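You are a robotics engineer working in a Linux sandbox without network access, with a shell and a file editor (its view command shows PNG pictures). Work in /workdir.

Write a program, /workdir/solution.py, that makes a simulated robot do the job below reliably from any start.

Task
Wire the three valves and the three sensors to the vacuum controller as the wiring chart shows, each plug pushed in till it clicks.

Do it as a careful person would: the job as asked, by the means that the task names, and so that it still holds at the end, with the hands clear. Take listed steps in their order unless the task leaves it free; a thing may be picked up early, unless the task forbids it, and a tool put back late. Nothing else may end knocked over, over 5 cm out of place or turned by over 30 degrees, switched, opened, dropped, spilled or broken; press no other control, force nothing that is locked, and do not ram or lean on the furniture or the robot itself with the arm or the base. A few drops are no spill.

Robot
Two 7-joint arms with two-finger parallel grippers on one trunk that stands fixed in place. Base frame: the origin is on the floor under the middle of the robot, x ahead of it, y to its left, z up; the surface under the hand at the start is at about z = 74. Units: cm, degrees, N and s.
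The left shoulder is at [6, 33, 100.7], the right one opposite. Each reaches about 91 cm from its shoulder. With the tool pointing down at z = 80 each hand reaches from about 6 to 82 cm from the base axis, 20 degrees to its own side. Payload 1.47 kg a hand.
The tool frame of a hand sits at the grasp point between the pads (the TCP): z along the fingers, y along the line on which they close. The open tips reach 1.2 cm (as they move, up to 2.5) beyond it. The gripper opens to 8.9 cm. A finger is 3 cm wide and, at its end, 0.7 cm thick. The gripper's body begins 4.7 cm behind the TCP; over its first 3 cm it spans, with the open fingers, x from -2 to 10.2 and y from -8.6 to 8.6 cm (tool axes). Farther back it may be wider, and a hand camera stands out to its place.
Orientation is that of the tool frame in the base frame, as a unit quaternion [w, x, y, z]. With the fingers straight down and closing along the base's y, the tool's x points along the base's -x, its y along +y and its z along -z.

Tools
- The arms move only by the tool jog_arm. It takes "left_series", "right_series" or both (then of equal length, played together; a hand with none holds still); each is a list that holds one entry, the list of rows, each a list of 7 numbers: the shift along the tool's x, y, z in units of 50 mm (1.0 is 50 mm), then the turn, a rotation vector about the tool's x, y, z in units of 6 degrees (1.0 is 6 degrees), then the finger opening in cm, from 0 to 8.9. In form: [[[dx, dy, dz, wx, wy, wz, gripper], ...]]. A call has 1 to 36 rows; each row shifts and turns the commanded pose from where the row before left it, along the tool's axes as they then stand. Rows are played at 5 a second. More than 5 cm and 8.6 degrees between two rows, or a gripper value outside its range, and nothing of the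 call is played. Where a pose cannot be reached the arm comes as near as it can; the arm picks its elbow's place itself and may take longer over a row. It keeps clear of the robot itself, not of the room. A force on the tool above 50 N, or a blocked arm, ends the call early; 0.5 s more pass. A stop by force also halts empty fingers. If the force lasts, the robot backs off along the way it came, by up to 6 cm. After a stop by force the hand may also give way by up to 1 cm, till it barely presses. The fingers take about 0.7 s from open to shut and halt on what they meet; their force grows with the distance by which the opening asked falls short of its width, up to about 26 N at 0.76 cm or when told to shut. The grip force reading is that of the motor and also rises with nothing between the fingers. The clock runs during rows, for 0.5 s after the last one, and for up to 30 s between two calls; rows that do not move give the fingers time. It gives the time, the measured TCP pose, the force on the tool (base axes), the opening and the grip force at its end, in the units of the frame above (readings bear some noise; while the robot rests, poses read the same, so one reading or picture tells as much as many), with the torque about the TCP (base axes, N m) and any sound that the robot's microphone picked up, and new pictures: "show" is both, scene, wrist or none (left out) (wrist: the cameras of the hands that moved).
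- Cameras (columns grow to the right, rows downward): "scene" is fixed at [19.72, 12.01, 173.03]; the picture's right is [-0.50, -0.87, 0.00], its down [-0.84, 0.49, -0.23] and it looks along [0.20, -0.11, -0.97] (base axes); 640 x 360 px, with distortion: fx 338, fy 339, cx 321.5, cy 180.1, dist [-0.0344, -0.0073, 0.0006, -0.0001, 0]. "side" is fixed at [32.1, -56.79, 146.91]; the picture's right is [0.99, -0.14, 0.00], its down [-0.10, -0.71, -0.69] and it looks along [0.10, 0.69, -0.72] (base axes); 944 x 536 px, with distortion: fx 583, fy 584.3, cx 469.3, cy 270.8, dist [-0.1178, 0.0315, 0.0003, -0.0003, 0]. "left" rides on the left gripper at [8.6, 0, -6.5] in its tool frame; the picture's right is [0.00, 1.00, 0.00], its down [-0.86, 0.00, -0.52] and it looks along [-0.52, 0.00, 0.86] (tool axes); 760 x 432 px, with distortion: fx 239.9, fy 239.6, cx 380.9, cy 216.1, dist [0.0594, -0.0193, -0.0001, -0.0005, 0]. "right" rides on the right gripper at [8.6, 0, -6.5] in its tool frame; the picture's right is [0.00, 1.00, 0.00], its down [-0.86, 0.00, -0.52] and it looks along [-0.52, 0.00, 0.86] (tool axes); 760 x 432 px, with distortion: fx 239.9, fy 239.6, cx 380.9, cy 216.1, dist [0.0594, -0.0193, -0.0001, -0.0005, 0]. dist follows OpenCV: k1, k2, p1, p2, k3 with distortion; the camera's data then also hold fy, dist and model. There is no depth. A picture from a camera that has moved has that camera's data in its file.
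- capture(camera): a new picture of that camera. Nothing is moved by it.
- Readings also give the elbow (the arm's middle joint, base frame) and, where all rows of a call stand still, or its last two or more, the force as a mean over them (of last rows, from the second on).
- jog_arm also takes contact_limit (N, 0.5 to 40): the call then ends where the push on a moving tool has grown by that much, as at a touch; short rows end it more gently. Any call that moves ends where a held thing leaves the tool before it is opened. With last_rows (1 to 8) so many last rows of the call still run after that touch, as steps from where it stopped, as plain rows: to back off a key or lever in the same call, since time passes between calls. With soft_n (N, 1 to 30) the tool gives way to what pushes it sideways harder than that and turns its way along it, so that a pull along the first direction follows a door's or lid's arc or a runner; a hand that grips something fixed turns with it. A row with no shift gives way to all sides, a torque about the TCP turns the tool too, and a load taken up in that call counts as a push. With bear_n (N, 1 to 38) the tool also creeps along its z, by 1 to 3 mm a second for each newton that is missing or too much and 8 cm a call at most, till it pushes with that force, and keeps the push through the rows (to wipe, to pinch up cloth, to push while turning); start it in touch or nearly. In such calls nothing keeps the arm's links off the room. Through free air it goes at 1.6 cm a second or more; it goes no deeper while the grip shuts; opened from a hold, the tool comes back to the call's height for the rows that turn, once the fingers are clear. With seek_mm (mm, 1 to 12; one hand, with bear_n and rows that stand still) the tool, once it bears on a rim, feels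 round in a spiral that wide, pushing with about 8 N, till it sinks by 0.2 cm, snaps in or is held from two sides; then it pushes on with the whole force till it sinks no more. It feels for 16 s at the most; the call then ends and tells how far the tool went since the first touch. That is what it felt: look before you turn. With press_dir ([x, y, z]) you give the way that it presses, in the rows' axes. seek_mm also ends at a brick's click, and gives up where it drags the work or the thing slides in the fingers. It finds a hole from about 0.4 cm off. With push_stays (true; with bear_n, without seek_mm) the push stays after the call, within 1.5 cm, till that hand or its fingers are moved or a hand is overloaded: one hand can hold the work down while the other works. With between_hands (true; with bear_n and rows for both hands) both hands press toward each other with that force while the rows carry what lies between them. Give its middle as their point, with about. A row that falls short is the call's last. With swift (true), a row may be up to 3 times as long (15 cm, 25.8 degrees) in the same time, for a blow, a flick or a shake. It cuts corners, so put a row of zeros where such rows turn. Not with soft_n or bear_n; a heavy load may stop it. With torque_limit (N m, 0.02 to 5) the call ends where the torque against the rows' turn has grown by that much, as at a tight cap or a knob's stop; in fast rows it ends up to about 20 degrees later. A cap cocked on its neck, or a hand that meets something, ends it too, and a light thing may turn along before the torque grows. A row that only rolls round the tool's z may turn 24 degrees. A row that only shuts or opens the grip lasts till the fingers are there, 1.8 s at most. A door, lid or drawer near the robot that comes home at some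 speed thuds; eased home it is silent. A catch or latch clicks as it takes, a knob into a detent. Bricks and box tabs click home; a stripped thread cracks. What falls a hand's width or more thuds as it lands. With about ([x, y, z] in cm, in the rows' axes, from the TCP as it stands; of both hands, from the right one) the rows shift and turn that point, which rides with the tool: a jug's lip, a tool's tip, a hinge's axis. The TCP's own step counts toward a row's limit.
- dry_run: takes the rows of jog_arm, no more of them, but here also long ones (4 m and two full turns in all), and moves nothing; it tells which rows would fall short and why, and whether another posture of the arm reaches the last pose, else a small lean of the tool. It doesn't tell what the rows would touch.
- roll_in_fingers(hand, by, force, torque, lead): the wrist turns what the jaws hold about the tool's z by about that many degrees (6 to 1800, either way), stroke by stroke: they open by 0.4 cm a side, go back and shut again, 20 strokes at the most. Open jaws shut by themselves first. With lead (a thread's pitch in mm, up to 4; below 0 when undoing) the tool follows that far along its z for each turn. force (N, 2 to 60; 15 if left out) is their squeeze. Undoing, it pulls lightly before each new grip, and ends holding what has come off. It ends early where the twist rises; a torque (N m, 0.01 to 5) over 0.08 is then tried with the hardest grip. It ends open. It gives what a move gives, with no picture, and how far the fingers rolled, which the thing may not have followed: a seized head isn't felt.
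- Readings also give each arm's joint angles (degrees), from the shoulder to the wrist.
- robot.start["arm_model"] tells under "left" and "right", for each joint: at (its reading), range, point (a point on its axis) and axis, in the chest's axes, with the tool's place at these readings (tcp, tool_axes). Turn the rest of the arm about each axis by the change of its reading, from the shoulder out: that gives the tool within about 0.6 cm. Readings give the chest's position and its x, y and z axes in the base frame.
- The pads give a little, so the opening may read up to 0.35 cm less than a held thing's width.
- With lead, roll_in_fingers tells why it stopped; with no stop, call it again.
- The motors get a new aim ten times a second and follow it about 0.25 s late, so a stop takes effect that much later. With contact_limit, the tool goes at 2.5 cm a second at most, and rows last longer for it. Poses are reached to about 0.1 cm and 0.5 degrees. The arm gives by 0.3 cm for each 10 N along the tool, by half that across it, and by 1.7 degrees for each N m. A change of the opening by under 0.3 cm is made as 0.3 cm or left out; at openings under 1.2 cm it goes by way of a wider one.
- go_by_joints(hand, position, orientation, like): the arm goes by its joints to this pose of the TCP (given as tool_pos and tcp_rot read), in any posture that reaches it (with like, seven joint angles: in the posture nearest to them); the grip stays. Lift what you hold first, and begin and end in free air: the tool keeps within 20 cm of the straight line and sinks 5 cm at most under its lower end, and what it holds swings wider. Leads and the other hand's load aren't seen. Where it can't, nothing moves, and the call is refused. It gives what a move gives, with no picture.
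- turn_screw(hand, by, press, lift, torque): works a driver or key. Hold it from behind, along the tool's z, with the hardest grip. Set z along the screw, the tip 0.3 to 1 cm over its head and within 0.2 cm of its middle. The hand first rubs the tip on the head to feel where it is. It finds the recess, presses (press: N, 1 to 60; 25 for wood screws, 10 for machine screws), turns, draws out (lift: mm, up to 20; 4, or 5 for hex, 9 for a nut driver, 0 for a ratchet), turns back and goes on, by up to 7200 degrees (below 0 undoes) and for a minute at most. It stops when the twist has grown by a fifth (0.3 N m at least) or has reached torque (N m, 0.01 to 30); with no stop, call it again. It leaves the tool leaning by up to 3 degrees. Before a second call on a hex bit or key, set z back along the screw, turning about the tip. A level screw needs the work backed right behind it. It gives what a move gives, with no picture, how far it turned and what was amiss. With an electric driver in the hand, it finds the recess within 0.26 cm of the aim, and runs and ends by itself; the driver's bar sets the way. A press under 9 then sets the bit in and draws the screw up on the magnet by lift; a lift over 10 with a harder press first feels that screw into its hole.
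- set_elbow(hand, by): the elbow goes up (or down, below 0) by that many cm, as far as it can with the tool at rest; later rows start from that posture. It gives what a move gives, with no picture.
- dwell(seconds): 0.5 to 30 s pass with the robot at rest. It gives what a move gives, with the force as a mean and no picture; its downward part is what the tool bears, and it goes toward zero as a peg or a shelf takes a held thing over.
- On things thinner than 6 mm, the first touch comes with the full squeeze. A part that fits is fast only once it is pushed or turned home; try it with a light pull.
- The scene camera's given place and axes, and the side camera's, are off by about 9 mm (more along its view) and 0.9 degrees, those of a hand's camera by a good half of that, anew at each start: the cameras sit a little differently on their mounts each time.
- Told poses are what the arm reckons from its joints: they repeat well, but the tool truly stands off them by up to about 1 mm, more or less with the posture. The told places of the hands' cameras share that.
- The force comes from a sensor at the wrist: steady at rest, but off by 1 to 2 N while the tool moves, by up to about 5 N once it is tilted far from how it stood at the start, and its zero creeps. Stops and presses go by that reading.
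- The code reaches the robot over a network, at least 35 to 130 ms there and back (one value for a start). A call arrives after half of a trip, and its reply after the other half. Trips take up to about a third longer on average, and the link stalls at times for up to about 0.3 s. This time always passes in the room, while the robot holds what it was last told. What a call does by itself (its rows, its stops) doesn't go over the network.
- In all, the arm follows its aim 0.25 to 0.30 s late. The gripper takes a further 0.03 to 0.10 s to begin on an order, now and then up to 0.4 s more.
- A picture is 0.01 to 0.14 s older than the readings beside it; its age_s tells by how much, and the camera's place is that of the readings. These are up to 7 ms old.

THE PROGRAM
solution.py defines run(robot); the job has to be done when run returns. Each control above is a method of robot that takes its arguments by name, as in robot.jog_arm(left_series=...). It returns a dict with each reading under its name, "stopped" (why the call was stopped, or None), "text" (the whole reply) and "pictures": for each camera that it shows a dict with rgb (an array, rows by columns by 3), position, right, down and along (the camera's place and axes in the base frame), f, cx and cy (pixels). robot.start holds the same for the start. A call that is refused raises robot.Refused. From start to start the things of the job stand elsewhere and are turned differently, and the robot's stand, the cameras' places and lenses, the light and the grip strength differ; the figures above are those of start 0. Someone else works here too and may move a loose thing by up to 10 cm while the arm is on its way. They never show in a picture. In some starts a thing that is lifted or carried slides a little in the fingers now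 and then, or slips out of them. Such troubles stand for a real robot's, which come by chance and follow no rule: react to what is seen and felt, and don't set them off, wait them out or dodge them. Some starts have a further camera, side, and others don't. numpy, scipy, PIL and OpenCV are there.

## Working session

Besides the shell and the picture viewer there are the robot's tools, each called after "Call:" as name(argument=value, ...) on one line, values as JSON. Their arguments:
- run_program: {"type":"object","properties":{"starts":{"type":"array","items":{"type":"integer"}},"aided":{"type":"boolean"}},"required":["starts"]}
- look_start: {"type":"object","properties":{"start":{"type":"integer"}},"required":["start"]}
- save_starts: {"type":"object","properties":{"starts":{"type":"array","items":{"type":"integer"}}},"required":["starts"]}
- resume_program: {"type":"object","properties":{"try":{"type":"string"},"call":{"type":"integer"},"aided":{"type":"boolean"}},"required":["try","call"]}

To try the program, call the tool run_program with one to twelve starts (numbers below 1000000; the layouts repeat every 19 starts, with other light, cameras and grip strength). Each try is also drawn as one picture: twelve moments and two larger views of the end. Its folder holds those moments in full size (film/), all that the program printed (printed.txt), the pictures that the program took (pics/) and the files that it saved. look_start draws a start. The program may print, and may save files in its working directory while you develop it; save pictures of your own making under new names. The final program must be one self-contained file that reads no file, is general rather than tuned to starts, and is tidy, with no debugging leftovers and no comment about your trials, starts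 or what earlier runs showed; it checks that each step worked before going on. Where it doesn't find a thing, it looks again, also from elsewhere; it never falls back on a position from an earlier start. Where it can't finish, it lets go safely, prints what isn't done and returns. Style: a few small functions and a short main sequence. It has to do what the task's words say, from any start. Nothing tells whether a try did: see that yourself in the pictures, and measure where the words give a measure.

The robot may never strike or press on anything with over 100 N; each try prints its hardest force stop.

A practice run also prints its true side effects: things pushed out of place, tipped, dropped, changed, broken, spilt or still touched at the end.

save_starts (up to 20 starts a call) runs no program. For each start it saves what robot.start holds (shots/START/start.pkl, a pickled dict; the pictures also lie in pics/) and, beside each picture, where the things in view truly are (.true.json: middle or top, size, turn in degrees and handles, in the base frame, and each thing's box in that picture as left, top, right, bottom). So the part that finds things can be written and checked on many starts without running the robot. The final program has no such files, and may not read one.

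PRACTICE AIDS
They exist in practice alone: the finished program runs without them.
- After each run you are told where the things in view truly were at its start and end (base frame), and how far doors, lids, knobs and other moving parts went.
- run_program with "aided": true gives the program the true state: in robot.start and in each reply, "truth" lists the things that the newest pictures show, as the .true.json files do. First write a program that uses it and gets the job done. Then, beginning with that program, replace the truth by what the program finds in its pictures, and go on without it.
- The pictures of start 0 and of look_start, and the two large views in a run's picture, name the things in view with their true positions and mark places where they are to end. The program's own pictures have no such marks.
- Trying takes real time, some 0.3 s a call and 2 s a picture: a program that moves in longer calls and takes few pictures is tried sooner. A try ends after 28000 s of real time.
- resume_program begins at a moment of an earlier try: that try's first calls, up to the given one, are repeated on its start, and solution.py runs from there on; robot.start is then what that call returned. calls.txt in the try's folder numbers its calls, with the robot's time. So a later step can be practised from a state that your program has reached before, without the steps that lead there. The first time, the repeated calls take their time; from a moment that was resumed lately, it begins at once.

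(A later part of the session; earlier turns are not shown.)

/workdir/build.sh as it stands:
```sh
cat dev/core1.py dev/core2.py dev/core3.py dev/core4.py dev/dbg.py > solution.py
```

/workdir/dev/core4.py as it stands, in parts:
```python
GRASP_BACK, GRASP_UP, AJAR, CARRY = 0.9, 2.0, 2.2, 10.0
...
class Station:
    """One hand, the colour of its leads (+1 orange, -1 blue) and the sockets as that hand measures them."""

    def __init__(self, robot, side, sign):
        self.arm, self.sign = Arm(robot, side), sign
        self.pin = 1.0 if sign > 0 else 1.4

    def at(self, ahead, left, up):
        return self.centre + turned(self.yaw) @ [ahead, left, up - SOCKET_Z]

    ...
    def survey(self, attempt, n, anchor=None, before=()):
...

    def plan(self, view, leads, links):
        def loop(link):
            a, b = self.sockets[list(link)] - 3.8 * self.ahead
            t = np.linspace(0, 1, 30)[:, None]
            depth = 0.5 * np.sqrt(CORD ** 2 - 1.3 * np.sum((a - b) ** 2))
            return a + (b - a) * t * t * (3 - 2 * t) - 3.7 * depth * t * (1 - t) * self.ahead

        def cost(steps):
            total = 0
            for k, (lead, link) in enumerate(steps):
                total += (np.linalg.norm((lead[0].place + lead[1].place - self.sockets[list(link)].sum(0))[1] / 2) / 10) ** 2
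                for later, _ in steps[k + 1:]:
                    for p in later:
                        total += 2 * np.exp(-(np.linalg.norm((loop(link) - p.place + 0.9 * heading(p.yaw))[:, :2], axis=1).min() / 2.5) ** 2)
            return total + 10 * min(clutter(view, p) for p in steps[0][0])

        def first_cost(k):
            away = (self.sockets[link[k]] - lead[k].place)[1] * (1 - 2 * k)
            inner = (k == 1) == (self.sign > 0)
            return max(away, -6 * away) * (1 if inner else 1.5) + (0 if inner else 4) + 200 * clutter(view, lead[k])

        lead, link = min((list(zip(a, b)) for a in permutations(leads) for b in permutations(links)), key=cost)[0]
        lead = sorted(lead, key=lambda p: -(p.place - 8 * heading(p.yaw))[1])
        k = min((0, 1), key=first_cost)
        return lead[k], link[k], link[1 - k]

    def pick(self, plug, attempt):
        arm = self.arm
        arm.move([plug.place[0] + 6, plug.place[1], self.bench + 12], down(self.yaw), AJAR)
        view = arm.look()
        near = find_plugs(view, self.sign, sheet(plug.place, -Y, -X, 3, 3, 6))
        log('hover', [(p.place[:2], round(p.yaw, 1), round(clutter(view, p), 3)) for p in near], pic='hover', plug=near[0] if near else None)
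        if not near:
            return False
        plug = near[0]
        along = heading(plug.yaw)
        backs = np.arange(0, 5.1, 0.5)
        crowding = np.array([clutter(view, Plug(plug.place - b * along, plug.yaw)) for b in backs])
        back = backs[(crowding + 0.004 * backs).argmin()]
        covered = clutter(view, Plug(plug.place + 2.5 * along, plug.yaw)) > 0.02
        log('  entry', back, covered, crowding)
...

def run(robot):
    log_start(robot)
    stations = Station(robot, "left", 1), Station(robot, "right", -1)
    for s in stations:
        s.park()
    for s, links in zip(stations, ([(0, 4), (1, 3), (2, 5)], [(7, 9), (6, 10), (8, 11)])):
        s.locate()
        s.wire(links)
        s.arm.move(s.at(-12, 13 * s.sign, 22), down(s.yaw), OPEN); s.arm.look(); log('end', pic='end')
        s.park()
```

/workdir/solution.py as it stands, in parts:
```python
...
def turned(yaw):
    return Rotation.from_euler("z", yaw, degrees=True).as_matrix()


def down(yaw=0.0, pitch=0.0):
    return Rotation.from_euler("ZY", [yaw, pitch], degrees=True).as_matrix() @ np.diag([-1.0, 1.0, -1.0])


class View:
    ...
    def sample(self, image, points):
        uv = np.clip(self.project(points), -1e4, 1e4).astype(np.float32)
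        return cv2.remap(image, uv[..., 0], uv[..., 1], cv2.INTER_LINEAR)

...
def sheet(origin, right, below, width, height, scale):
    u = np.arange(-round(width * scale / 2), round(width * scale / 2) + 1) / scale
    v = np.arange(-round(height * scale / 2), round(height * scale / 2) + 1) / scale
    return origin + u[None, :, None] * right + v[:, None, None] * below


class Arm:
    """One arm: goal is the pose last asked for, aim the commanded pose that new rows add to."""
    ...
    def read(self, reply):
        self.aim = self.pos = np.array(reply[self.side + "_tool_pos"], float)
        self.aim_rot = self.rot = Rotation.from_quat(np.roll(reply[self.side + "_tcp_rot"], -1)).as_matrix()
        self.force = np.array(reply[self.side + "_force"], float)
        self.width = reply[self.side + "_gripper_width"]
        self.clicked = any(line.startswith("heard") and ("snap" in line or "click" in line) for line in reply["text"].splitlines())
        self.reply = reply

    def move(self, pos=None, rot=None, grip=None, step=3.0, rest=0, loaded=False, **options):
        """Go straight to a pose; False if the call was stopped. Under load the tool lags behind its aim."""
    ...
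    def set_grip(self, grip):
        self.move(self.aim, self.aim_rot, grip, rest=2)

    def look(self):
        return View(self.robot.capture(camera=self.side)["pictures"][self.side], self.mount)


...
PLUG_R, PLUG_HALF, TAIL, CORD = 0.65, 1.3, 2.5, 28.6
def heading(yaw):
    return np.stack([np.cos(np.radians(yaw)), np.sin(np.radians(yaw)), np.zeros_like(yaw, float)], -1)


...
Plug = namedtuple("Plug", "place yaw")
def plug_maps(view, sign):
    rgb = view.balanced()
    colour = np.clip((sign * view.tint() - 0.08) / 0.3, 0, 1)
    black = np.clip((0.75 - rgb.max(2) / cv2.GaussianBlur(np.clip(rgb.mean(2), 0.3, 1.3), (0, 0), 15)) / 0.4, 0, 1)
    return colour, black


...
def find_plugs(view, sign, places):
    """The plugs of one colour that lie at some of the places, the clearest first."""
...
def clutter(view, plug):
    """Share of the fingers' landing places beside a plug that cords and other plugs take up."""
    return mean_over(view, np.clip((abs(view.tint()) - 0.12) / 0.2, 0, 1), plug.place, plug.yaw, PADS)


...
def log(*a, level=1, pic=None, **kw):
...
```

```bash
cd /workdir; for s in 0 12 4; do echo == $s; grep -v '^#' runs/011_start$s/log.txt | grep -E 'press|seek|INSERT.*False|FAIL|STOP|SHORT|LOST|touch|slide|after' | cut -c1-160; done
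```

```text
== 0
   40   press True [ 0.01  0.04 -0.05] [-13.2  -0.6  -2.2]
   65   press True [-0.07  0.02  0.03] [-10.3  -0.4   0.2]
   91   press True [-0.06  0.04  0.04] [-13.2  -1.2  -2. ]
  101   touch at [ 0.08 -0.01  2.29]
  111   touch at [ 0.12 -0.03  2.36]
  139   press True [-0.16  0.03  0.06] [-19.2  -1.   -2.8]
  166   press True [-0.05  0.07  0.07] [-16.3  -1.   -2.8]
  191   press True [-0.23  0.06  0.02] [-14.2  -0.2  -1.4]
  232   press True [-0.13 -0.    0.07] [-8.8  0.6 -1.7]
  261   press True [-0.06 -0.07  0.07] [-12.6   1.2  -2.8]
  287   press True [-0.09  0.    0.04] [-16.2   0.4  -1.9]
  297   touch at [ 0.05 -0.05  2.68]
  327   press True [-0.02 -0.04  0.05] [-17.2   0.2  -2.5]
  353   press True [-0.08 -0.04  0.01] [-9.2 -0.4 -1.1]
  380   press True [-0.12 -0.02  0.07] [-12.3   0.7  -3.6]
== 12
   39   press True [-0.16  0.   -0.  ] [-10.1  -0.7  -1.4]
   63   press True [-0.24 -0.02  0.07] [-16.5   0.4  -1.1]
   92   press True [0.48 0.01 0.02] [-13.3   0.2  -1. ]
  115   press True [-0.24 -0.03  0.02] [-8.8 -0.3 -1.4]
  140   press True [-0.14 -0.05 -0.  ] [-17.7   1.   -0.9]
  164   press True [-0.26 -0.02  0.06] [-11.1   0.4  -0.2]
  207   press True [-0.13  0.01  0.07] [-16.4   1.1  -1.9]
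  233   press True [-0.18  0.01  0.09] [-17.5   0.   -2.7]
  261   press True [-0.1  -0.01  0.06] [-15.5  -0.1  -1.7]
  288   press True [-0.36  0.04  0.06] [-14.6   0.8  -1.9]
  314   press True [-0.02 -0.    0.02] [-15.6   0.   -1.7]
  328   LIFT STOPPED [ 4.7 -1.5 -2.6] 1.27
  339   press True [-0.55 -0.02  0.06] [-14.1  -0.6  -0.9]
== 4
   40   press True [-0.01 -0.05  0.09] [-15.3  -1.6  -2.9]
   66   press True [-0.21 -0.05  0.08] [-16.3  -0.2  -0.7]
   90   press True [-0.14  0.    0.05] [-10.3   0.8   0.2]
  114   press True [-0.16 -0.02  0.03] [-8.2  0.2 -1.6]
  139   press True [-0.24 -0.02  0.02] [-17.8  -1.   -1.9]
  162   press True [-0.12 -0.05  0.03] [-11.4  -0.7  -1.9]
  207   press True [0.   0.09 0.11] [-15.5   0.4  -3. ]
  234   press True [-0.05  0.07  0.05] [-11.6  -0.3  -2.6]
  262   press True [-0.1   0.03  0.04] [-11.9   0.6  -2.2]
  272   touch at [ 0.02 -0.03  3.59]
  273   slide stopped at [-0.49  0.65  3.61]
  283   touch at [-0.04 -0.04  3.42]
  284   slide stopped at [-0.51  0.42  3.38]
  294   touch at [ 0.03 -0.07  3.5 ]
  305   touch at [0.08 0.   3.43]
  306   slide stopped at [-0.33  0.36  3.46]
  309 FAIL second
```

```bash
cd /workdir && for s in 0 4; do echo == $s; grep -v '^#' runs/011_start$s/log.txt | grep -B3 -A2 -E 'touch' | cut -c1-190; done; grep -v '^#' runs/011_start12/log.txt | grep -B4 -A4 -E 'LIFT|0.48 0.01' | cut -c1-190
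```

```text
== 0
   96   pairs ((0 3) (1 2)) [3.38 2.86] margin 50.76
   98 [011_hover] hover (([49.76 13.21] 11.30 0.00)) TRUE [-0.14  0.12  0.03] dyaw -0 tilt 90
   98   entry 0.00 True [0. 0. 0. 0. 0. 0. 0. 0. 0. 0. 0.]
  101   touch at [ 0.08 -0.01  2.29]
  102 grasp [ 0.07 -0.01  2.21] 0.00 [-0.1 -0.2  0.4]
  106 [012_survey] survey 3 3 (([50.29 13.17] 11) ([39.6  29.18] -17) ([41.16 33.68] -20))
  106   pairs ((0 1) (2 3)) [3.75 3.37] margin 49.88
  108 [013_hover] hover (([49.74 13.18] 12.00 0.00)) TRUE [-0.11  0.14  0.03] dyaw -1 tilt 90
  108   entry 0.00 True [0. 0. 0. 0. 0. 0. 0. 0. 0. 0. 0.]
  111   touch at [ 0.12 -0.03  2.36]
  112 grasp [0.03 0.02 2.24] 0.00 [ 0.  -0.3  0. ]
  116 [014_survey] survey 3 3 (([39.54 29.26] -19) ([41.07 33.59] -18) ([50.09 13.13] 2))
--
  292   pairs ((0 2) (1 3)) [2.92 2.92] margin 51.16
  294 [034_hover] hover (([48.89  2.06] 31.30 0.02)) TRUE [0.03 0.03 0.03] dyaw -0 tilt 90
  294   entry 0.00 True [0.02 0.02 0.04 0.07 0.1  0.13 0.14 0.13 0.12 0.09 0.06]
  297   touch at [ 0.05 -0.05  2.68]
  298 grasp [ 0.05 -0.01  2.78] 0.00 [ 0.3  0.  -0.1]
  302 [035_survey] survey 3 3 (([48.84  2.05] 31) ([ 46.37 -19.37] 0) ([ 46.55 -24.  ] 0))
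== 4
  267   pairs ((0 3) (1 2)) [4.48 3.37] margin 49.16
  269 [030_hover] hover (([ 45.23 -28.21] -47.80 0.06)) TRUE [ 0.33 -0.07 -0.06] dyaw -2 tilt 90
  269   entry 1.00 True [0.07 0.02 0.   0.02 0.07 0.09 0.09 0.09 0.1  0.14 0.14]
  272   touch at [ 0.02 -0.03  3.59]
  273   slide stopped at [-0.49  0.65  3.61]
  274 grasp [-0.56  0.59  3.51] 0.00 [0.1 0.  0.1]
--
  278   pairs ((0 3) (1 2)) [5.29 3.18] margin 48.53
  280 [032_hover] hover (([ 45.23 -28.26] -46.80 0.06)) TRUE [ 0.29 -0.04 -0.06] dyaw -3 tilt 90
  280   entry 1.00 True [0.06 0.02 0.   0.01 0.05 0.09 0.09 0.09 0.09 0.12 0.13]
  283   touch at [-0.04 -0.04  3.42]
  284   slide stopped at [-0.51  0.42  3.38]
  285 grasp [-0.42  0.38  3.5 ] 0.00 [ 0.  -0.3 -0.5]
--
  289   pairs ((0 3) (1 2)) [4.18 3.05] margin 49.77
  291 [034_hover] hover (([ 45.24 -28.29] -48.60 0.05)) TRUE [ 0.26 -0.02 -0.06] dyaw -1 tilt 90
  291   entry 1.00 True [0.05 0.01 0.   0.01 0.05 0.09 0.09 0.09 0.09 0.13 0.14]
  294   touch at [ 0.03 -0.07  3.5 ]
  296 grasp [-0.07  0.06  3.5 ] 0.00 [0.1 0.3 0. ]
  300 [035_survey] survey 3 3 (([ 40.97 -40.36] -20) ([ 42.45 -36.02] -20) ([ 45.81 -29.36] -50))
  300   pairs ((0 3) (1 2)) [10.44  2.98] margin 43.57
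  302 [036_hover] hover (([ 45.23 -28.3 ] -46.00 0.07) ([ 47.22 -29.56] 1.10 0.19)) TRUE [ 0.26 -0.02 -0.06] dyaw -4 tilt 90
  302   entry 1.50 True [0.07 0.04 0.01 0.   0.03 0.07 0.09 0.09 0.1  0.1  0.09]
  305   touch at [0.08 0.   3.43]
  306   slide stopped at [-0.33  0.36  3.46]
  307 grasp [-0.27  0.28  3.45] 0.00 [-0.1  0.3 -0.3]
   70   entry 0.00 True [0. 0. 0. 0. 0. 0. 0. 0. 0. 0. 0.]
   74 grasp [-0.03  0.01  0.01] 1.27 [ 0.1 -0.1  0.1]
   79 [009_hand] inhand -1.44 1.58 0.09 1.23 1.27 TRUE [-0.14 -0.06  1.97] yaw 90.0 tilt 91
   82   aligned [-0.02 -0.04  0.1 ] [-0.11 -0.34  0.38] [ 0.1 -0.2 -0.2]
   92   press True [0.48 0.01 0.02] [-13.3   0.2  -1. ]
   95 INSERT 4 True
   97 [010_survey] survey 3 3 (([35.27 26.21] 61) ([38.42 21.49] 10) ([43.03 17.12] 48))
   97   pairs ((0 3) (1 2)) [2.32 3.72] margin 47.96
   99 [011_hover] hover (([43.22 17.27] 48.90 0.06)) TRUE [-0.13  0.04  0.08] dyaw 0 tilt 90
--
  319   pairs ((0 1)) [5.09] margin None
  321 [036_hover] hover (([ 39.56 -20.45] -70.60 0.12))
  321   entry 2.00 False [0.12 0.12 0.09 0.06 0.03 0.03 0.06 0.09 0.1  0.1  0.1 ]
  326 grasp [-0.01  0.    0.05] 1.27 [1.2 0.3 0. ]
  328   LIFT STOPPED [ 4.7 -1.5 -2.6] 1.27
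  331 [037_hand] inhand -0.36 2.60 -0.03 1.07 1.27
  332   aligned [0.   0.03 0.02] [-0.11  0.11 -0.05] [-1.1  0.3  0.5]
  339   press True [-0.55 -0.02  0.06] [-14.1  -0.6  -0.9]
  342 INSERT 10 True
```

```bash
cd /workdir && python3 recs.py 011_start0 3 1.3 crop=190,0,570,300 11 15 34 && cp v/z.png v/a.png && python3 recs.py 011_start4 3 1.3 crop=190,0,570,300 27 29 30 && cp v/z.png v/b.png && python3 recs.py 011_start12 3 1.3 crop=190,0,570,300 35 36 38 && python3 -c "
import cv2,numpy as np
cv2.imwrite('v/z.png',np.vstack([cv2.imread('v/%s.png'%n) for n in 'abz']))"
```

```text
(no output)
```

View /workdir/v/z.png

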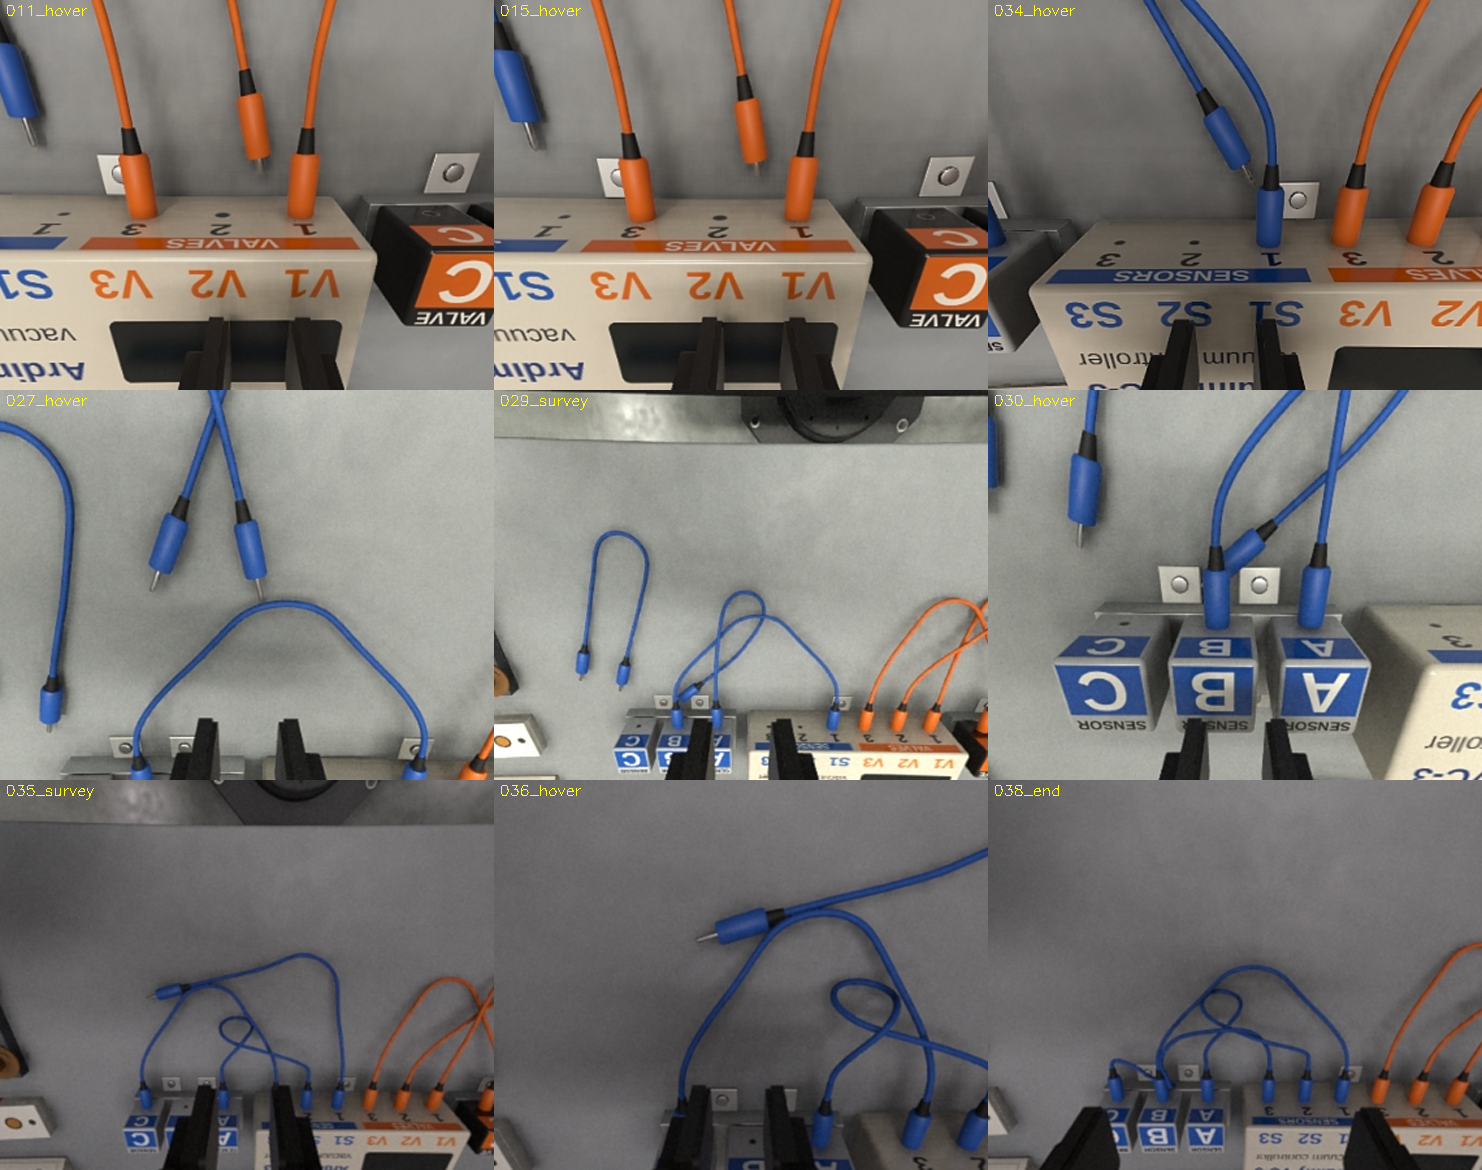

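```bash
cd /workdir && for s in 0 12 4; do echo == $s; grep -v '^#' runs/011_start$s/log.txt | grep -E 'inhand' | cut -c18-100; done; grep -A12 ' 332   aligned' runs/011_start12/log.txt | cut -c1-120;  grep -A12 -m4 'aligned' runs/011_start0/log.txt | tail -13 | cut -c1-120
```

```text
== 0
inhand -1.00 2.02 0.08 1.14 1.28 TRUE [-0.75  0.12  2.1 ] yaw 90.0 tilt 90
inhand -0.96 2.16 0.10 1.23 1.25 TRUE [-0.74  0.08  2.07] yaw 90.0 tilt 90
inhand -0.98 2.06 0.11 1.18 1.28 TRUE [-0.78  0.06  1.98] yaw 89.0 tilt 90
inhand -0.82 2.28 0.08 1.23 1.25 TRUE [-0.88  0.05  2.05] yaw 90.0 tilt 90
inhand -0.90 2.10 0.11 1.24 1.28 TRUE [-0.75  0.08  2.01] yaw 90.0 tilt 90
inhand -0.60 2.38 0.14 1.29 1.25 TRUE [-0.93  0.04  1.92] yaw 91.0 tilt 86
inhand -0.94 2.04 0.02 1.01 1.28 TRUE [-0.96 -0.01  2.04] yaw 90.0 tilt 90
inhand -0.84 2.08 0.03 0.94 1.25 TRUE [-0.98 -0.    2.14] yaw 90.0 tilt 90
inhand -0.84 2.14 -0.01 1.01 1.28 TRUE [-0.99 -0.02  2.02] yaw 90.0 tilt 90
inhand -0.90 2.00 0.04 1.00 1.28 TRUE [-0.94 -0.05  2.13] yaw 90.0 tilt 90
inhand -0.92 2.06 0.01 0.94 1.28
inhand -0.86 2.08 0.05 0.88 1.25
== 12
inhand -0.82 2.22 0.10 1.28 1.27 TRUE [-0.78 -0.05  2.01] yaw 90.0 tilt 90
inhand -0.86 2.34 0.07 1.27 1.24 TRUE [-0.79 -0.02  2.07] yaw 90.0 tilt 90
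inhand -1.44 1.58 0.09 1.23 1.27 TRUE [-0.14 -0.06  1.97] yaw 90.0 tilt 91
inhand -0.78 2.48 0.10 1.27 1.24 TRUE [-0.88 -0.01  2.09] yaw 90.0 tilt 90
inhand -0.94 2.30 0.12 1.25 1.24 TRUE [-0.79 -0.05  1.9 ] yaw -90.0 tilt 90
inhand -0.64 2.26 0.09 1.17 1.24 TRUE [-0.85 -0.02  1.96] yaw -89.0 tilt 87
inhand -0.76 2.12 -0.04 0.97 1.27 TRUE [-1.    0.    1.87] yaw 90.0 tilt 90
inhand -0.82 2.12 0.01 0.96 1.24 TRUE [-0.97 -0.04  2.11] yaw 90.0 tilt 90
inhand -0.82 2.10 0.01 1.00 1.27 TRUE [-1.03  0.01  2.  ] yaw -90.0 tilt 90
inhand -0.60 2.32 -0.03 1.01 1.27 TRUE [-1.2   0.01  1.97] yaw -90.0 tilt 89
inhand -0.92 1.96 0.06 1.02 1.27
inhand -0.36 2.60 -0.03 1.07 1.27
== 4
inhand -0.90 2.14 0.05 1.17 1.28 TRUE [-0.75  0.09  2.08] yaw 90.0 tilt 90
inhand -0.90 2.28 0.11 1.22 1.24 TRUE [-0.82  0.09  2.08] yaw 90.0 tilt 90
inhand -0.84 2.24 0.10 1.20 1.28 TRUE [-0.85  0.09  2.03] yaw 90.0 tilt 90
inhand -0.80 2.34 0.09 1.25 1.24 TRUE [-0.92  0.13  1.97] yaw 90.0 tilt 90
inhand -0.86 2.16 0.05 1.12 1.28 TRUE [-0.9   0.05  2.15] yaw 90.0 tilt 90
inhand -0.62 2.38 0.07 1.18 1.28 TRUE [-0.84  0.07  1.88] yaw 92.0 tilt 84
inhand -0.76 2.16 -0.02 0.87 1.28 TRUE [-0.97 -0.07  1.94] yaw 90.0 tilt 90
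inhand -0.80 2.12 -0.03 1.00 1.24 TRUE [-1.03 -0.01  2.07] yaw 90.0 tilt 90
inhand -0.82 2.14 -0.03 0.99 1.28 TRUE [-1.   -0.01  1.96] yaw -90.0 tilt 90
  332   aligned [0.   0.03 0.02] [-0.11  0.11 -0.05] [-1.1  0.3  0.5]
# 333      p [-1.5  -0.01  0.02] [-3.9 -1.4  1.7] [ 0.11 -0.23  0.29] 1.27 False
# 334      p [-1.34 -0.02  0.05] [-4.7 -0.4 -0.3] [-0.    0.23  0.29] 1.27 False
# 335      p [-1.16 -0.01  0.06] [-6.6  0.2 -0.4] [0.23 0.11 0.06] 1.27 False
# 336      p [-1.06 -0.    0.04] [-9.9 -0.6  0.9] [-0.11  0.23  0.18] 1.27 False
# 337      p [-0.97  0.03  0.05] [-12.9  -1.5   0.2] [-0.11  0.23 -0.28] 1.27 False
# 338      p [-0.83  0.02  0.06] [-13.4  -0.6  -0.6] [-0.    0.34 -0.17] 1.27 False
# 339       > heard: snap
# 339      p [-0.55 -0.02  0.06] [-14.1  -0.6  -0.9] [-0.    0.34  0.29] 1.27 True
  339   press True [-0.55 -0.02  0.06] [-14.1  -0.6  -0.9]
  342 INSERT 10 True
  344 [038_end] end
  130   aligned [ 0.   -0.04 -0.05] [ 0.11 -0.   -0.03] [ 0.4 -0.5 -0.4]
# 131      p [-1.03  0.03  0.05] [-3.5  0.   1.5] [ 0.11  0.23 -0.14] 1.25 False
# 132      p [-0.95  0.    0.06] [-5.8 -0.1  1.7] [-0.11  0.23  0.32] 1.25 False
# 133      p [-0.85  0.    0.08] [-7.3 -0.6  1. ] [-0.11  0.46  0.32] 1.25 False
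# 134      p [-0.77  0.04  0.06] [-11.4   0.1   2.4] [ 0.    0.11 -0.37] 1.25 False
# 135      p [-0.74  0.01  0.07] [-13.1  -0.1   1. ] [ 0.11  0.23 -0.03] 1.25 False
# 136      p [-0.65  0.02  0.1 ] [-17.5   0.9   3.2] [ 0.11  0.34 -0.03] 1.25 False
# 137      p [-0.58  0.02  0.1 ] [-20.7   0.    1.8] [ 0.23  1.03 -0.14] 1.25 False
# 138      p [-0.56  0.01  0.06] [-22.2   0.4   0.7] [-0.11  0.23  0.2 ] 1.25 False
# 139       > heard: snap
# 139      p [-0.16  0.03  0.06] [-19.2  -1.   -2.8] [ 0.    0.23 -0.03] 1.25 True
  139   press True [-0.16  0.03  0.06] [-19.2  -1.   -2.8]
  142 INSERT 2 True
```

```bash
cd /workdir
python3 - <<'EOF'
s=open('/workdir/dev/core4.py').read()
a=s.index('    def plan('); b=s.index('def run(robot)')
s=s[:a]+'''    def plan(self, view, leads, links):
        """The plug to take next, its socket, its partner's socket and the side on which the partner lies."""
        def loop(link):
            a, b = self.sockets[list(link)] - 3.8 * self.ahead
            t = np.linspace(0, 1, 30)[:, None]
            depth = 0.5 * np.sqrt(CORD ** 2 - 1.3 * np.sum((a - b) ** 2))
            return a + (b - a) * t * t * (3 - 2 * t) - 3.7 * depth * t * (1 - t) * self.ahead

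        def cost(steps):
            total = 10 * min(clutter(view, p) for p in steps[0][0])
            for k, (lead, link) in enumerate(steps):
                inward = min(p.place[1] * self.sign for p in lead) - min(self.sockets[list(link), 1] * self.sign)
                total += (max(inward, -3 * inward) / 10) ** 2
                for p in (p for later, _ in steps[k + 1:] for p in later):
                    total += 2 * np.exp(-(np.linalg.norm((loop(link) - p.place + 0.9 * heading(p.yaw))[:, :2], axis=1).min() / 2.5) ** 2)
            return total

        lead, link = min((list(zip(a, b)) for a in permutations(leads) for b in permutations(links)), key=cost)[0]
        lead = sorted(lead, key=lambda p: -(p.place - 8 * heading(p.yaw))[1])
        k = min((0, 1), key=lambda k: lead[k].place[1] * self.sign + 40 * clutter(view, lead[k]))
        log('PLAN', k, link, [clutter(view, p) for p in lead])
        return lead[k], link[k], link[1 - k], np.sign(lead[1 - k].place[1] - lead[k].place[1])

    def intrusion(self, spot, yaw):
        """How deep the fingers would run into the rig or the plugs that stand out of it."""
        hard = [self.at(-0.5, y, 0) for y in np.arange(-28.0, 28.1)]
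        hard += [self.sockets[i] - d * self.ahead for i in self.filled for d in (1.5, 2.5, 3.5)]
        along, across, _ = abs((np.array(hard) - spot) @ turned(yaw)).T
        return max(0, np.minimum(2.4 - along, 3.35 - across).max())

    def rise(self):
        self.arm.set_grip(AJAR)
        self.arm.move([*self.arm.pos[:2], self.bench + 12], step=1.5)

    def pick(self, plug, attempt):
        arm = self.arm
        arm.move([plug.place[0] + 6, plug.place[1], self.bench + 12], down(self.yaw), AJAR)
        view = arm.look()
        near = find_plugs(view, self.sign, sheet(plug.place, -Y, -X, 3, 3, 6))
        log('hover', [(p.place[:2], round(p.yaw, 1), round(clutter(view, p), 3)) for p in near], pic='hover', plug=near[0] if near else None)
        if not near:
            return False
        plug = min(near, key=lambda p: np.linalg.norm(p.place - plug.place))
        along = heading(plug.yaw)
        spot = plug.place - GRASP_BACK * along + GRASP_UP * Z
        backs = np.arange(0, 7, 0.25)
        blocked = np.array([self.intrusion(spot - b * along, plug.yaw) for b in backs])
        crowded = np.array([clutter(view, Plug(plug.place - b * along, plug.yaw)) for b in backs])
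        hold = backs[(20 * blocked + backs).argmin()]
        entry = backs[(20 * blocked + 250 * crowded + backs + 100 * (backs < hold)).argmin()]
        covered = clutter(view, Plug(plug.place + 2.5 * along, plug.yaw)) > 0.02
        log('  entry', hold, entry, covered, blocked[:12:2], crowded[::3])
        arm.move(spot - entry * along + (CARRY - 2.6) * Z, down(plug.yaw))
        short = np.degrees(Rotation.from_matrix(arm.rot @ down(plug.yaw).T).magnitude())
        rot = arm.rot if short > 2 else down(plug.yaw)
        if short > 2:
            log('  SHORT', short)
        if short > 18:
            rot = down(plug.yaw + 180)
            arm.move(rot=down(self.yaw + 30 * self.sign))
            arm.move(spot - entry * along + (CARRY - 2.6) * Z, rot)
        arm.move(spot - entry * along + 4.5 * Z, rot)
        if not arm.move(spot - entry * along, step=0.4, contact_limit=4):
            log('  TOUCH at', arm.pos - spot + entry * along)
        if arm.pos[2] > spot[2] + 0.5:
            self.rise()
            return False
        if entry > hold and not arm.move([*(spot - hold * along)[:2], arm.goal[2]], step=0.4, contact_limit=5):
            log('  SLIDE stopped at', arm.pos - spot)
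        arm.set_grip(0.0)
        self.drop, self.source = arm.pos[2] - plug.place[2], (arm.pos, rot)
        log('grasp', arm.pos - spot, arm.width, arm.force)
        if hold > 0.5 or short > 18:
            d = next(d for d in range(12) if not self.intrusion(spot - d * self.ahead, plug.yaw)) + 1.5
            turn = np.clip(self.yaw - plug.yaw, -50, 50) * (short > 18)
            ok = arm.move(arm.pos + 0.2 * Z - d * self.ahead - 4 * along * (short > 18), turned(turn) @ rot, step=0.25, contact_limit=3.5)
            log('  FETCH', d, turn, ok, arm.width)
            self.rise()
            return False
        if not 1.1 < arm.width < 1.45:
            log('  BADWIDTH')
            self.rise()
            return False
        if entry > hold or covered:
            if not arm.move(arm.pos + 0.4 * Z - max(entry - hold, 2.5) * along, step=0.3, contact_limit=3.5):
                log('  WITHDRAW STOPPED', arm.force)
        if not self.carry([*arm.pos[:2], self.bench + CARRY]):
            log('  LIFT STOPPED', arm.pos[2], arm.force, arm.width)
        return arm.width > 1.0

    def carry(self, pos, rot=None):
        """Take the held plug along gently; False if it snags or is lost."""
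        return self.arm.move(pos, rot, step=0.6, contact_limit=5) and self.arm.width > 1.0

    def put_back(self):
        arm, (pos, rot) = self.arm, self.source
        log('  PUTBACK', arm.width)
        if arm.width > 1.0:
            self.carry([*arm.pos[:2], self.bench + CARRY])
            self.carry([*pos[:2], self.bench + CARRY], rot)
            self.carry([*arm.pos[:2], pos[2] + 0.3])
        self.rise()

    def in_hand(self):
        """How far the held plug sits ahead of its usual place between the fingers."""
        arm = self.arm
        view = arm.look()
        points = sheet(arm.pos + arm.rot @ [-1, 0, self.drop - 0.6], -arm.rot @ X, arm.rot @ Y, 8, 0.3, 50)
        line = view.sample(plug_maps(view, self.sign)[0], points).mean(0) > 0.5
        labels, _ = ndi.label(line)
        run = np.nonzero(labels == np.bincount(labels[line]).argmax())[0] if line.any() else np.array([0])
        rear, front = run[0] / 50 - 3, run[-1] / 50 - 3
        log('inhand', round(rear, 2), round(front, 2), arm.width, pic='hand', drop=self.drop, arm=arm)
        return (rear + front) / 2 - 0.65 if 2.4 < front - rear < 3.6 else 0.0

    def press(self, home, zero, shallow):
        """Push toward home in short steps that give way to side forces and tilt; True at the click."""
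        arm, straight, peak = self.arm, down(self.yaw), 0
        for _ in range(30):
            force = arm.force - zero
            push, gap = -force @ self.ahead, (home - arm.pos) @ self.ahead
            peak = max(peak, push)
            if push > (18 if gap > shallow else 36) or gap < -0.5:
                break
            tilt = Rotation.from_matrix(arm.rot @ straight.T).as_rotvec()
            shift = (0.25 + max(0, gap - self.pin - 0.15) * (push < 1.5)) * self.ahead + 0.035 * (force + push * self.ahead) + 0.04 * (push > 1.5) * Z
            moved = arm.move(arm.aim + shift, Rotation.from_rotvec(-0.7 * tilt).as_matrix() @ arm.aim_rot, loaded=True)
            log('     p', arm.pos - home, arm.force - zero, np.degrees(Rotation.from_matrix(arm.rot @ straight.T).as_rotvec()), arm.width, arm.clicked, level=2)
            if arm.clicked or not moved:
                break
        clicked = arm.clicked
        log('  press', clicked, arm.pos - home, arm.force - zero, 'peak', peak)
        arm.move(arm.pos, straight)
        return clicked or arm.clicked

    def insert(self, index, swing=0):
        arm, ahead = self.arm, self.ahead
        home = self.sockets[index] + self.drop * Z - (GRASP_BACK + PLUG_HALF) * ahead
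        before = home - (self.pin + 1.2) * ahead
        above = [*before[:2], self.bench + CARRY]
        if swing:
            self.carry(above, down(self.yaw + swing))
        if not (self.carry(above, down(self.yaw)) and self.carry(before)):
            log('  CARRY STOPPED', arm.pos - before, arm.force, arm.width)
            self.put_back()
            return False
        home = home - self.in_hand() * ahead
        start = home - (self.pin + 0.4) * ahead
        for _ in range(3):
            arm.move(start)
            if np.linalg.norm((start - arm.pos)[1:]) < 0.06:
                break
        log('  aligned', start - arm.pos, np.degrees(Rotation.from_matrix(arm.rot @ down(self.yaw).T).as_rotvec()), arm.force)
        zero, shallow = arm.force, self.pin - 0.3
        ok = self.press(home, zero, shallow)
        if not ok and (home - arm.pos) @ ahead > shallow:
            arm.look()
            log('  MISS', arm.pos - home, arm.force, pic='fail', arm=arm)
            arm.move(start)
            found = not arm.move(arm.aim, arm.aim_rot, rest=8, bear_n=9, press_dir=[-1, 0, 0], seek_mm=6)
            log('  SEEK', arm.pos - home, arm.force, np.degrees(Rotation.from_matrix(arm.rot @ down(self.yaw).T).as_rotvec()), arm.clicked, arm.reply['stopped'])
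            ok = arm.clicked or found and self.press(home, zero, shallow + 0.2)
        if not ok and (home - arm.pos) @ ahead < shallow:
            arm.look()
            log('  SHOVE', arm.pos - home, arm.force, pic='fail', arm=arm)
            behind = self.sockets[index] + (self.drop - 0.5) * Z - (2 * PLUG_HALF + 1.5) * ahead
            arm.set_grip(AJAR)
            arm.move(behind - self.pin * ahead)
            arm.set_grip(0.0)
            log('   behind', arm.width, arm.force)
            ok = self.press(behind, zero, self.pin + 1)
            self.drop -= 0.5
        if not ok:
            self.carry(before)
            self.put_back()
        else:
            self.rise()
            self.filled.append(index)
        log('INSERT', index, ok, socket=self.sockets[index])
        return ok

    def wire(self, links):
        links = list(links)
        while links:
            for attempt in range(6):
                view, leads = self.survey(attempt, 2 * len(links))
                if leads:
                    plug, first, second, side = self.plan(view, leads, links)
                    if self.pick(plug, attempt) and self.insert(first, (70 if side == self.sign else 30) * side):
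                        break
            else:
                return log('FAIL first')
            before = [p for lead in leads for p in lead]
            for attempt in range(6):
                view, leads = self.survey(attempt, 2 * len(links) - 1, first, before)
                if leads:
                    log('SECOND', first, (leads[0][1].place - self.sockets[first])[:2] * [1, side], int(leads[0][1].yaw * side), int(side * self.sign))
                if leads and self.pick(leads[0][1], attempt) and self.insert(second):
                    break
            else:
                return log('FAIL second')
            links.remove(tuple(sorted((first, second))))


'''+s[b:]
s=s.replace('def __init__(self, robot, side, sign):\n        self.arm, self.sign = Arm(robot, side), sign','def __init__(self, robot, side, sign, filled):\n        self.arm, self.sign, self.filled = Arm(robot, side), sign, filled')
s=s.replace('stations = Station(robot, "left", 1), Station(robot, "right", -1)','filled = []\n    stations = Station(robot, "left", 1, filled), Station(robot, "right", -1, filled)')
open('/workdir/dev/core4.py','w').write(s)
EOF
cat > summ.py <<'EOF'
import sys,glob,re
run=sys.argv[1]
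for d in sorted(glob.glob('/workdir/runs/%s_start*'%run),key=lambda d:int(d.split('start')[-1])):
    try: L=[l for l in open(d+'/log.txt') if not l.startswith('#')]
    except FileNotFoundError: continue
    ok=sum('INSERT' in l and 'True' in l for l in L)
    peaks=[float(l.split('peak')[1]) for l in L if 'peak' in l]
    sec=[re.sub(r'\s+',' ',l.split('SECOND')[1].strip()) for l in L if 'SECOND' in l]
    print('==',d.split('/')[-1],'ok',ok,'calls',L[-1].split()[0],'peak',max(peaks or [0]), '| '+' | '.join(re.sub(r'(\d\.\d)\d',r'\1',x) for x in sec) if '-s' in sys.argv else '')
    for l in L:
        if re.search(r'FAIL|STOPPED|SHORT|LOST|TOUCH|SLIDE|FETCH|BADW|PUTBACK|MISS|SEEK|SHOVE|press False|hover \(\)|WARN',l): print('  ',re.sub(r'\s+',' ',l.strip())[:130])
        m=re.search(r'survey (\d) (\d)',l)
        if m and m.group(1)!=m.group(2): print('  ',l.strip()[:32])
        m=re.search(r'margin ([\d.]+)',l)
        if m and float(m.group(1))<3: print('  ',l.strip()[:100])
EOF
sh build.sh; python3 -c "import ast;ast.parse(open('solution.py').read())"
```

```text
(no output)
```

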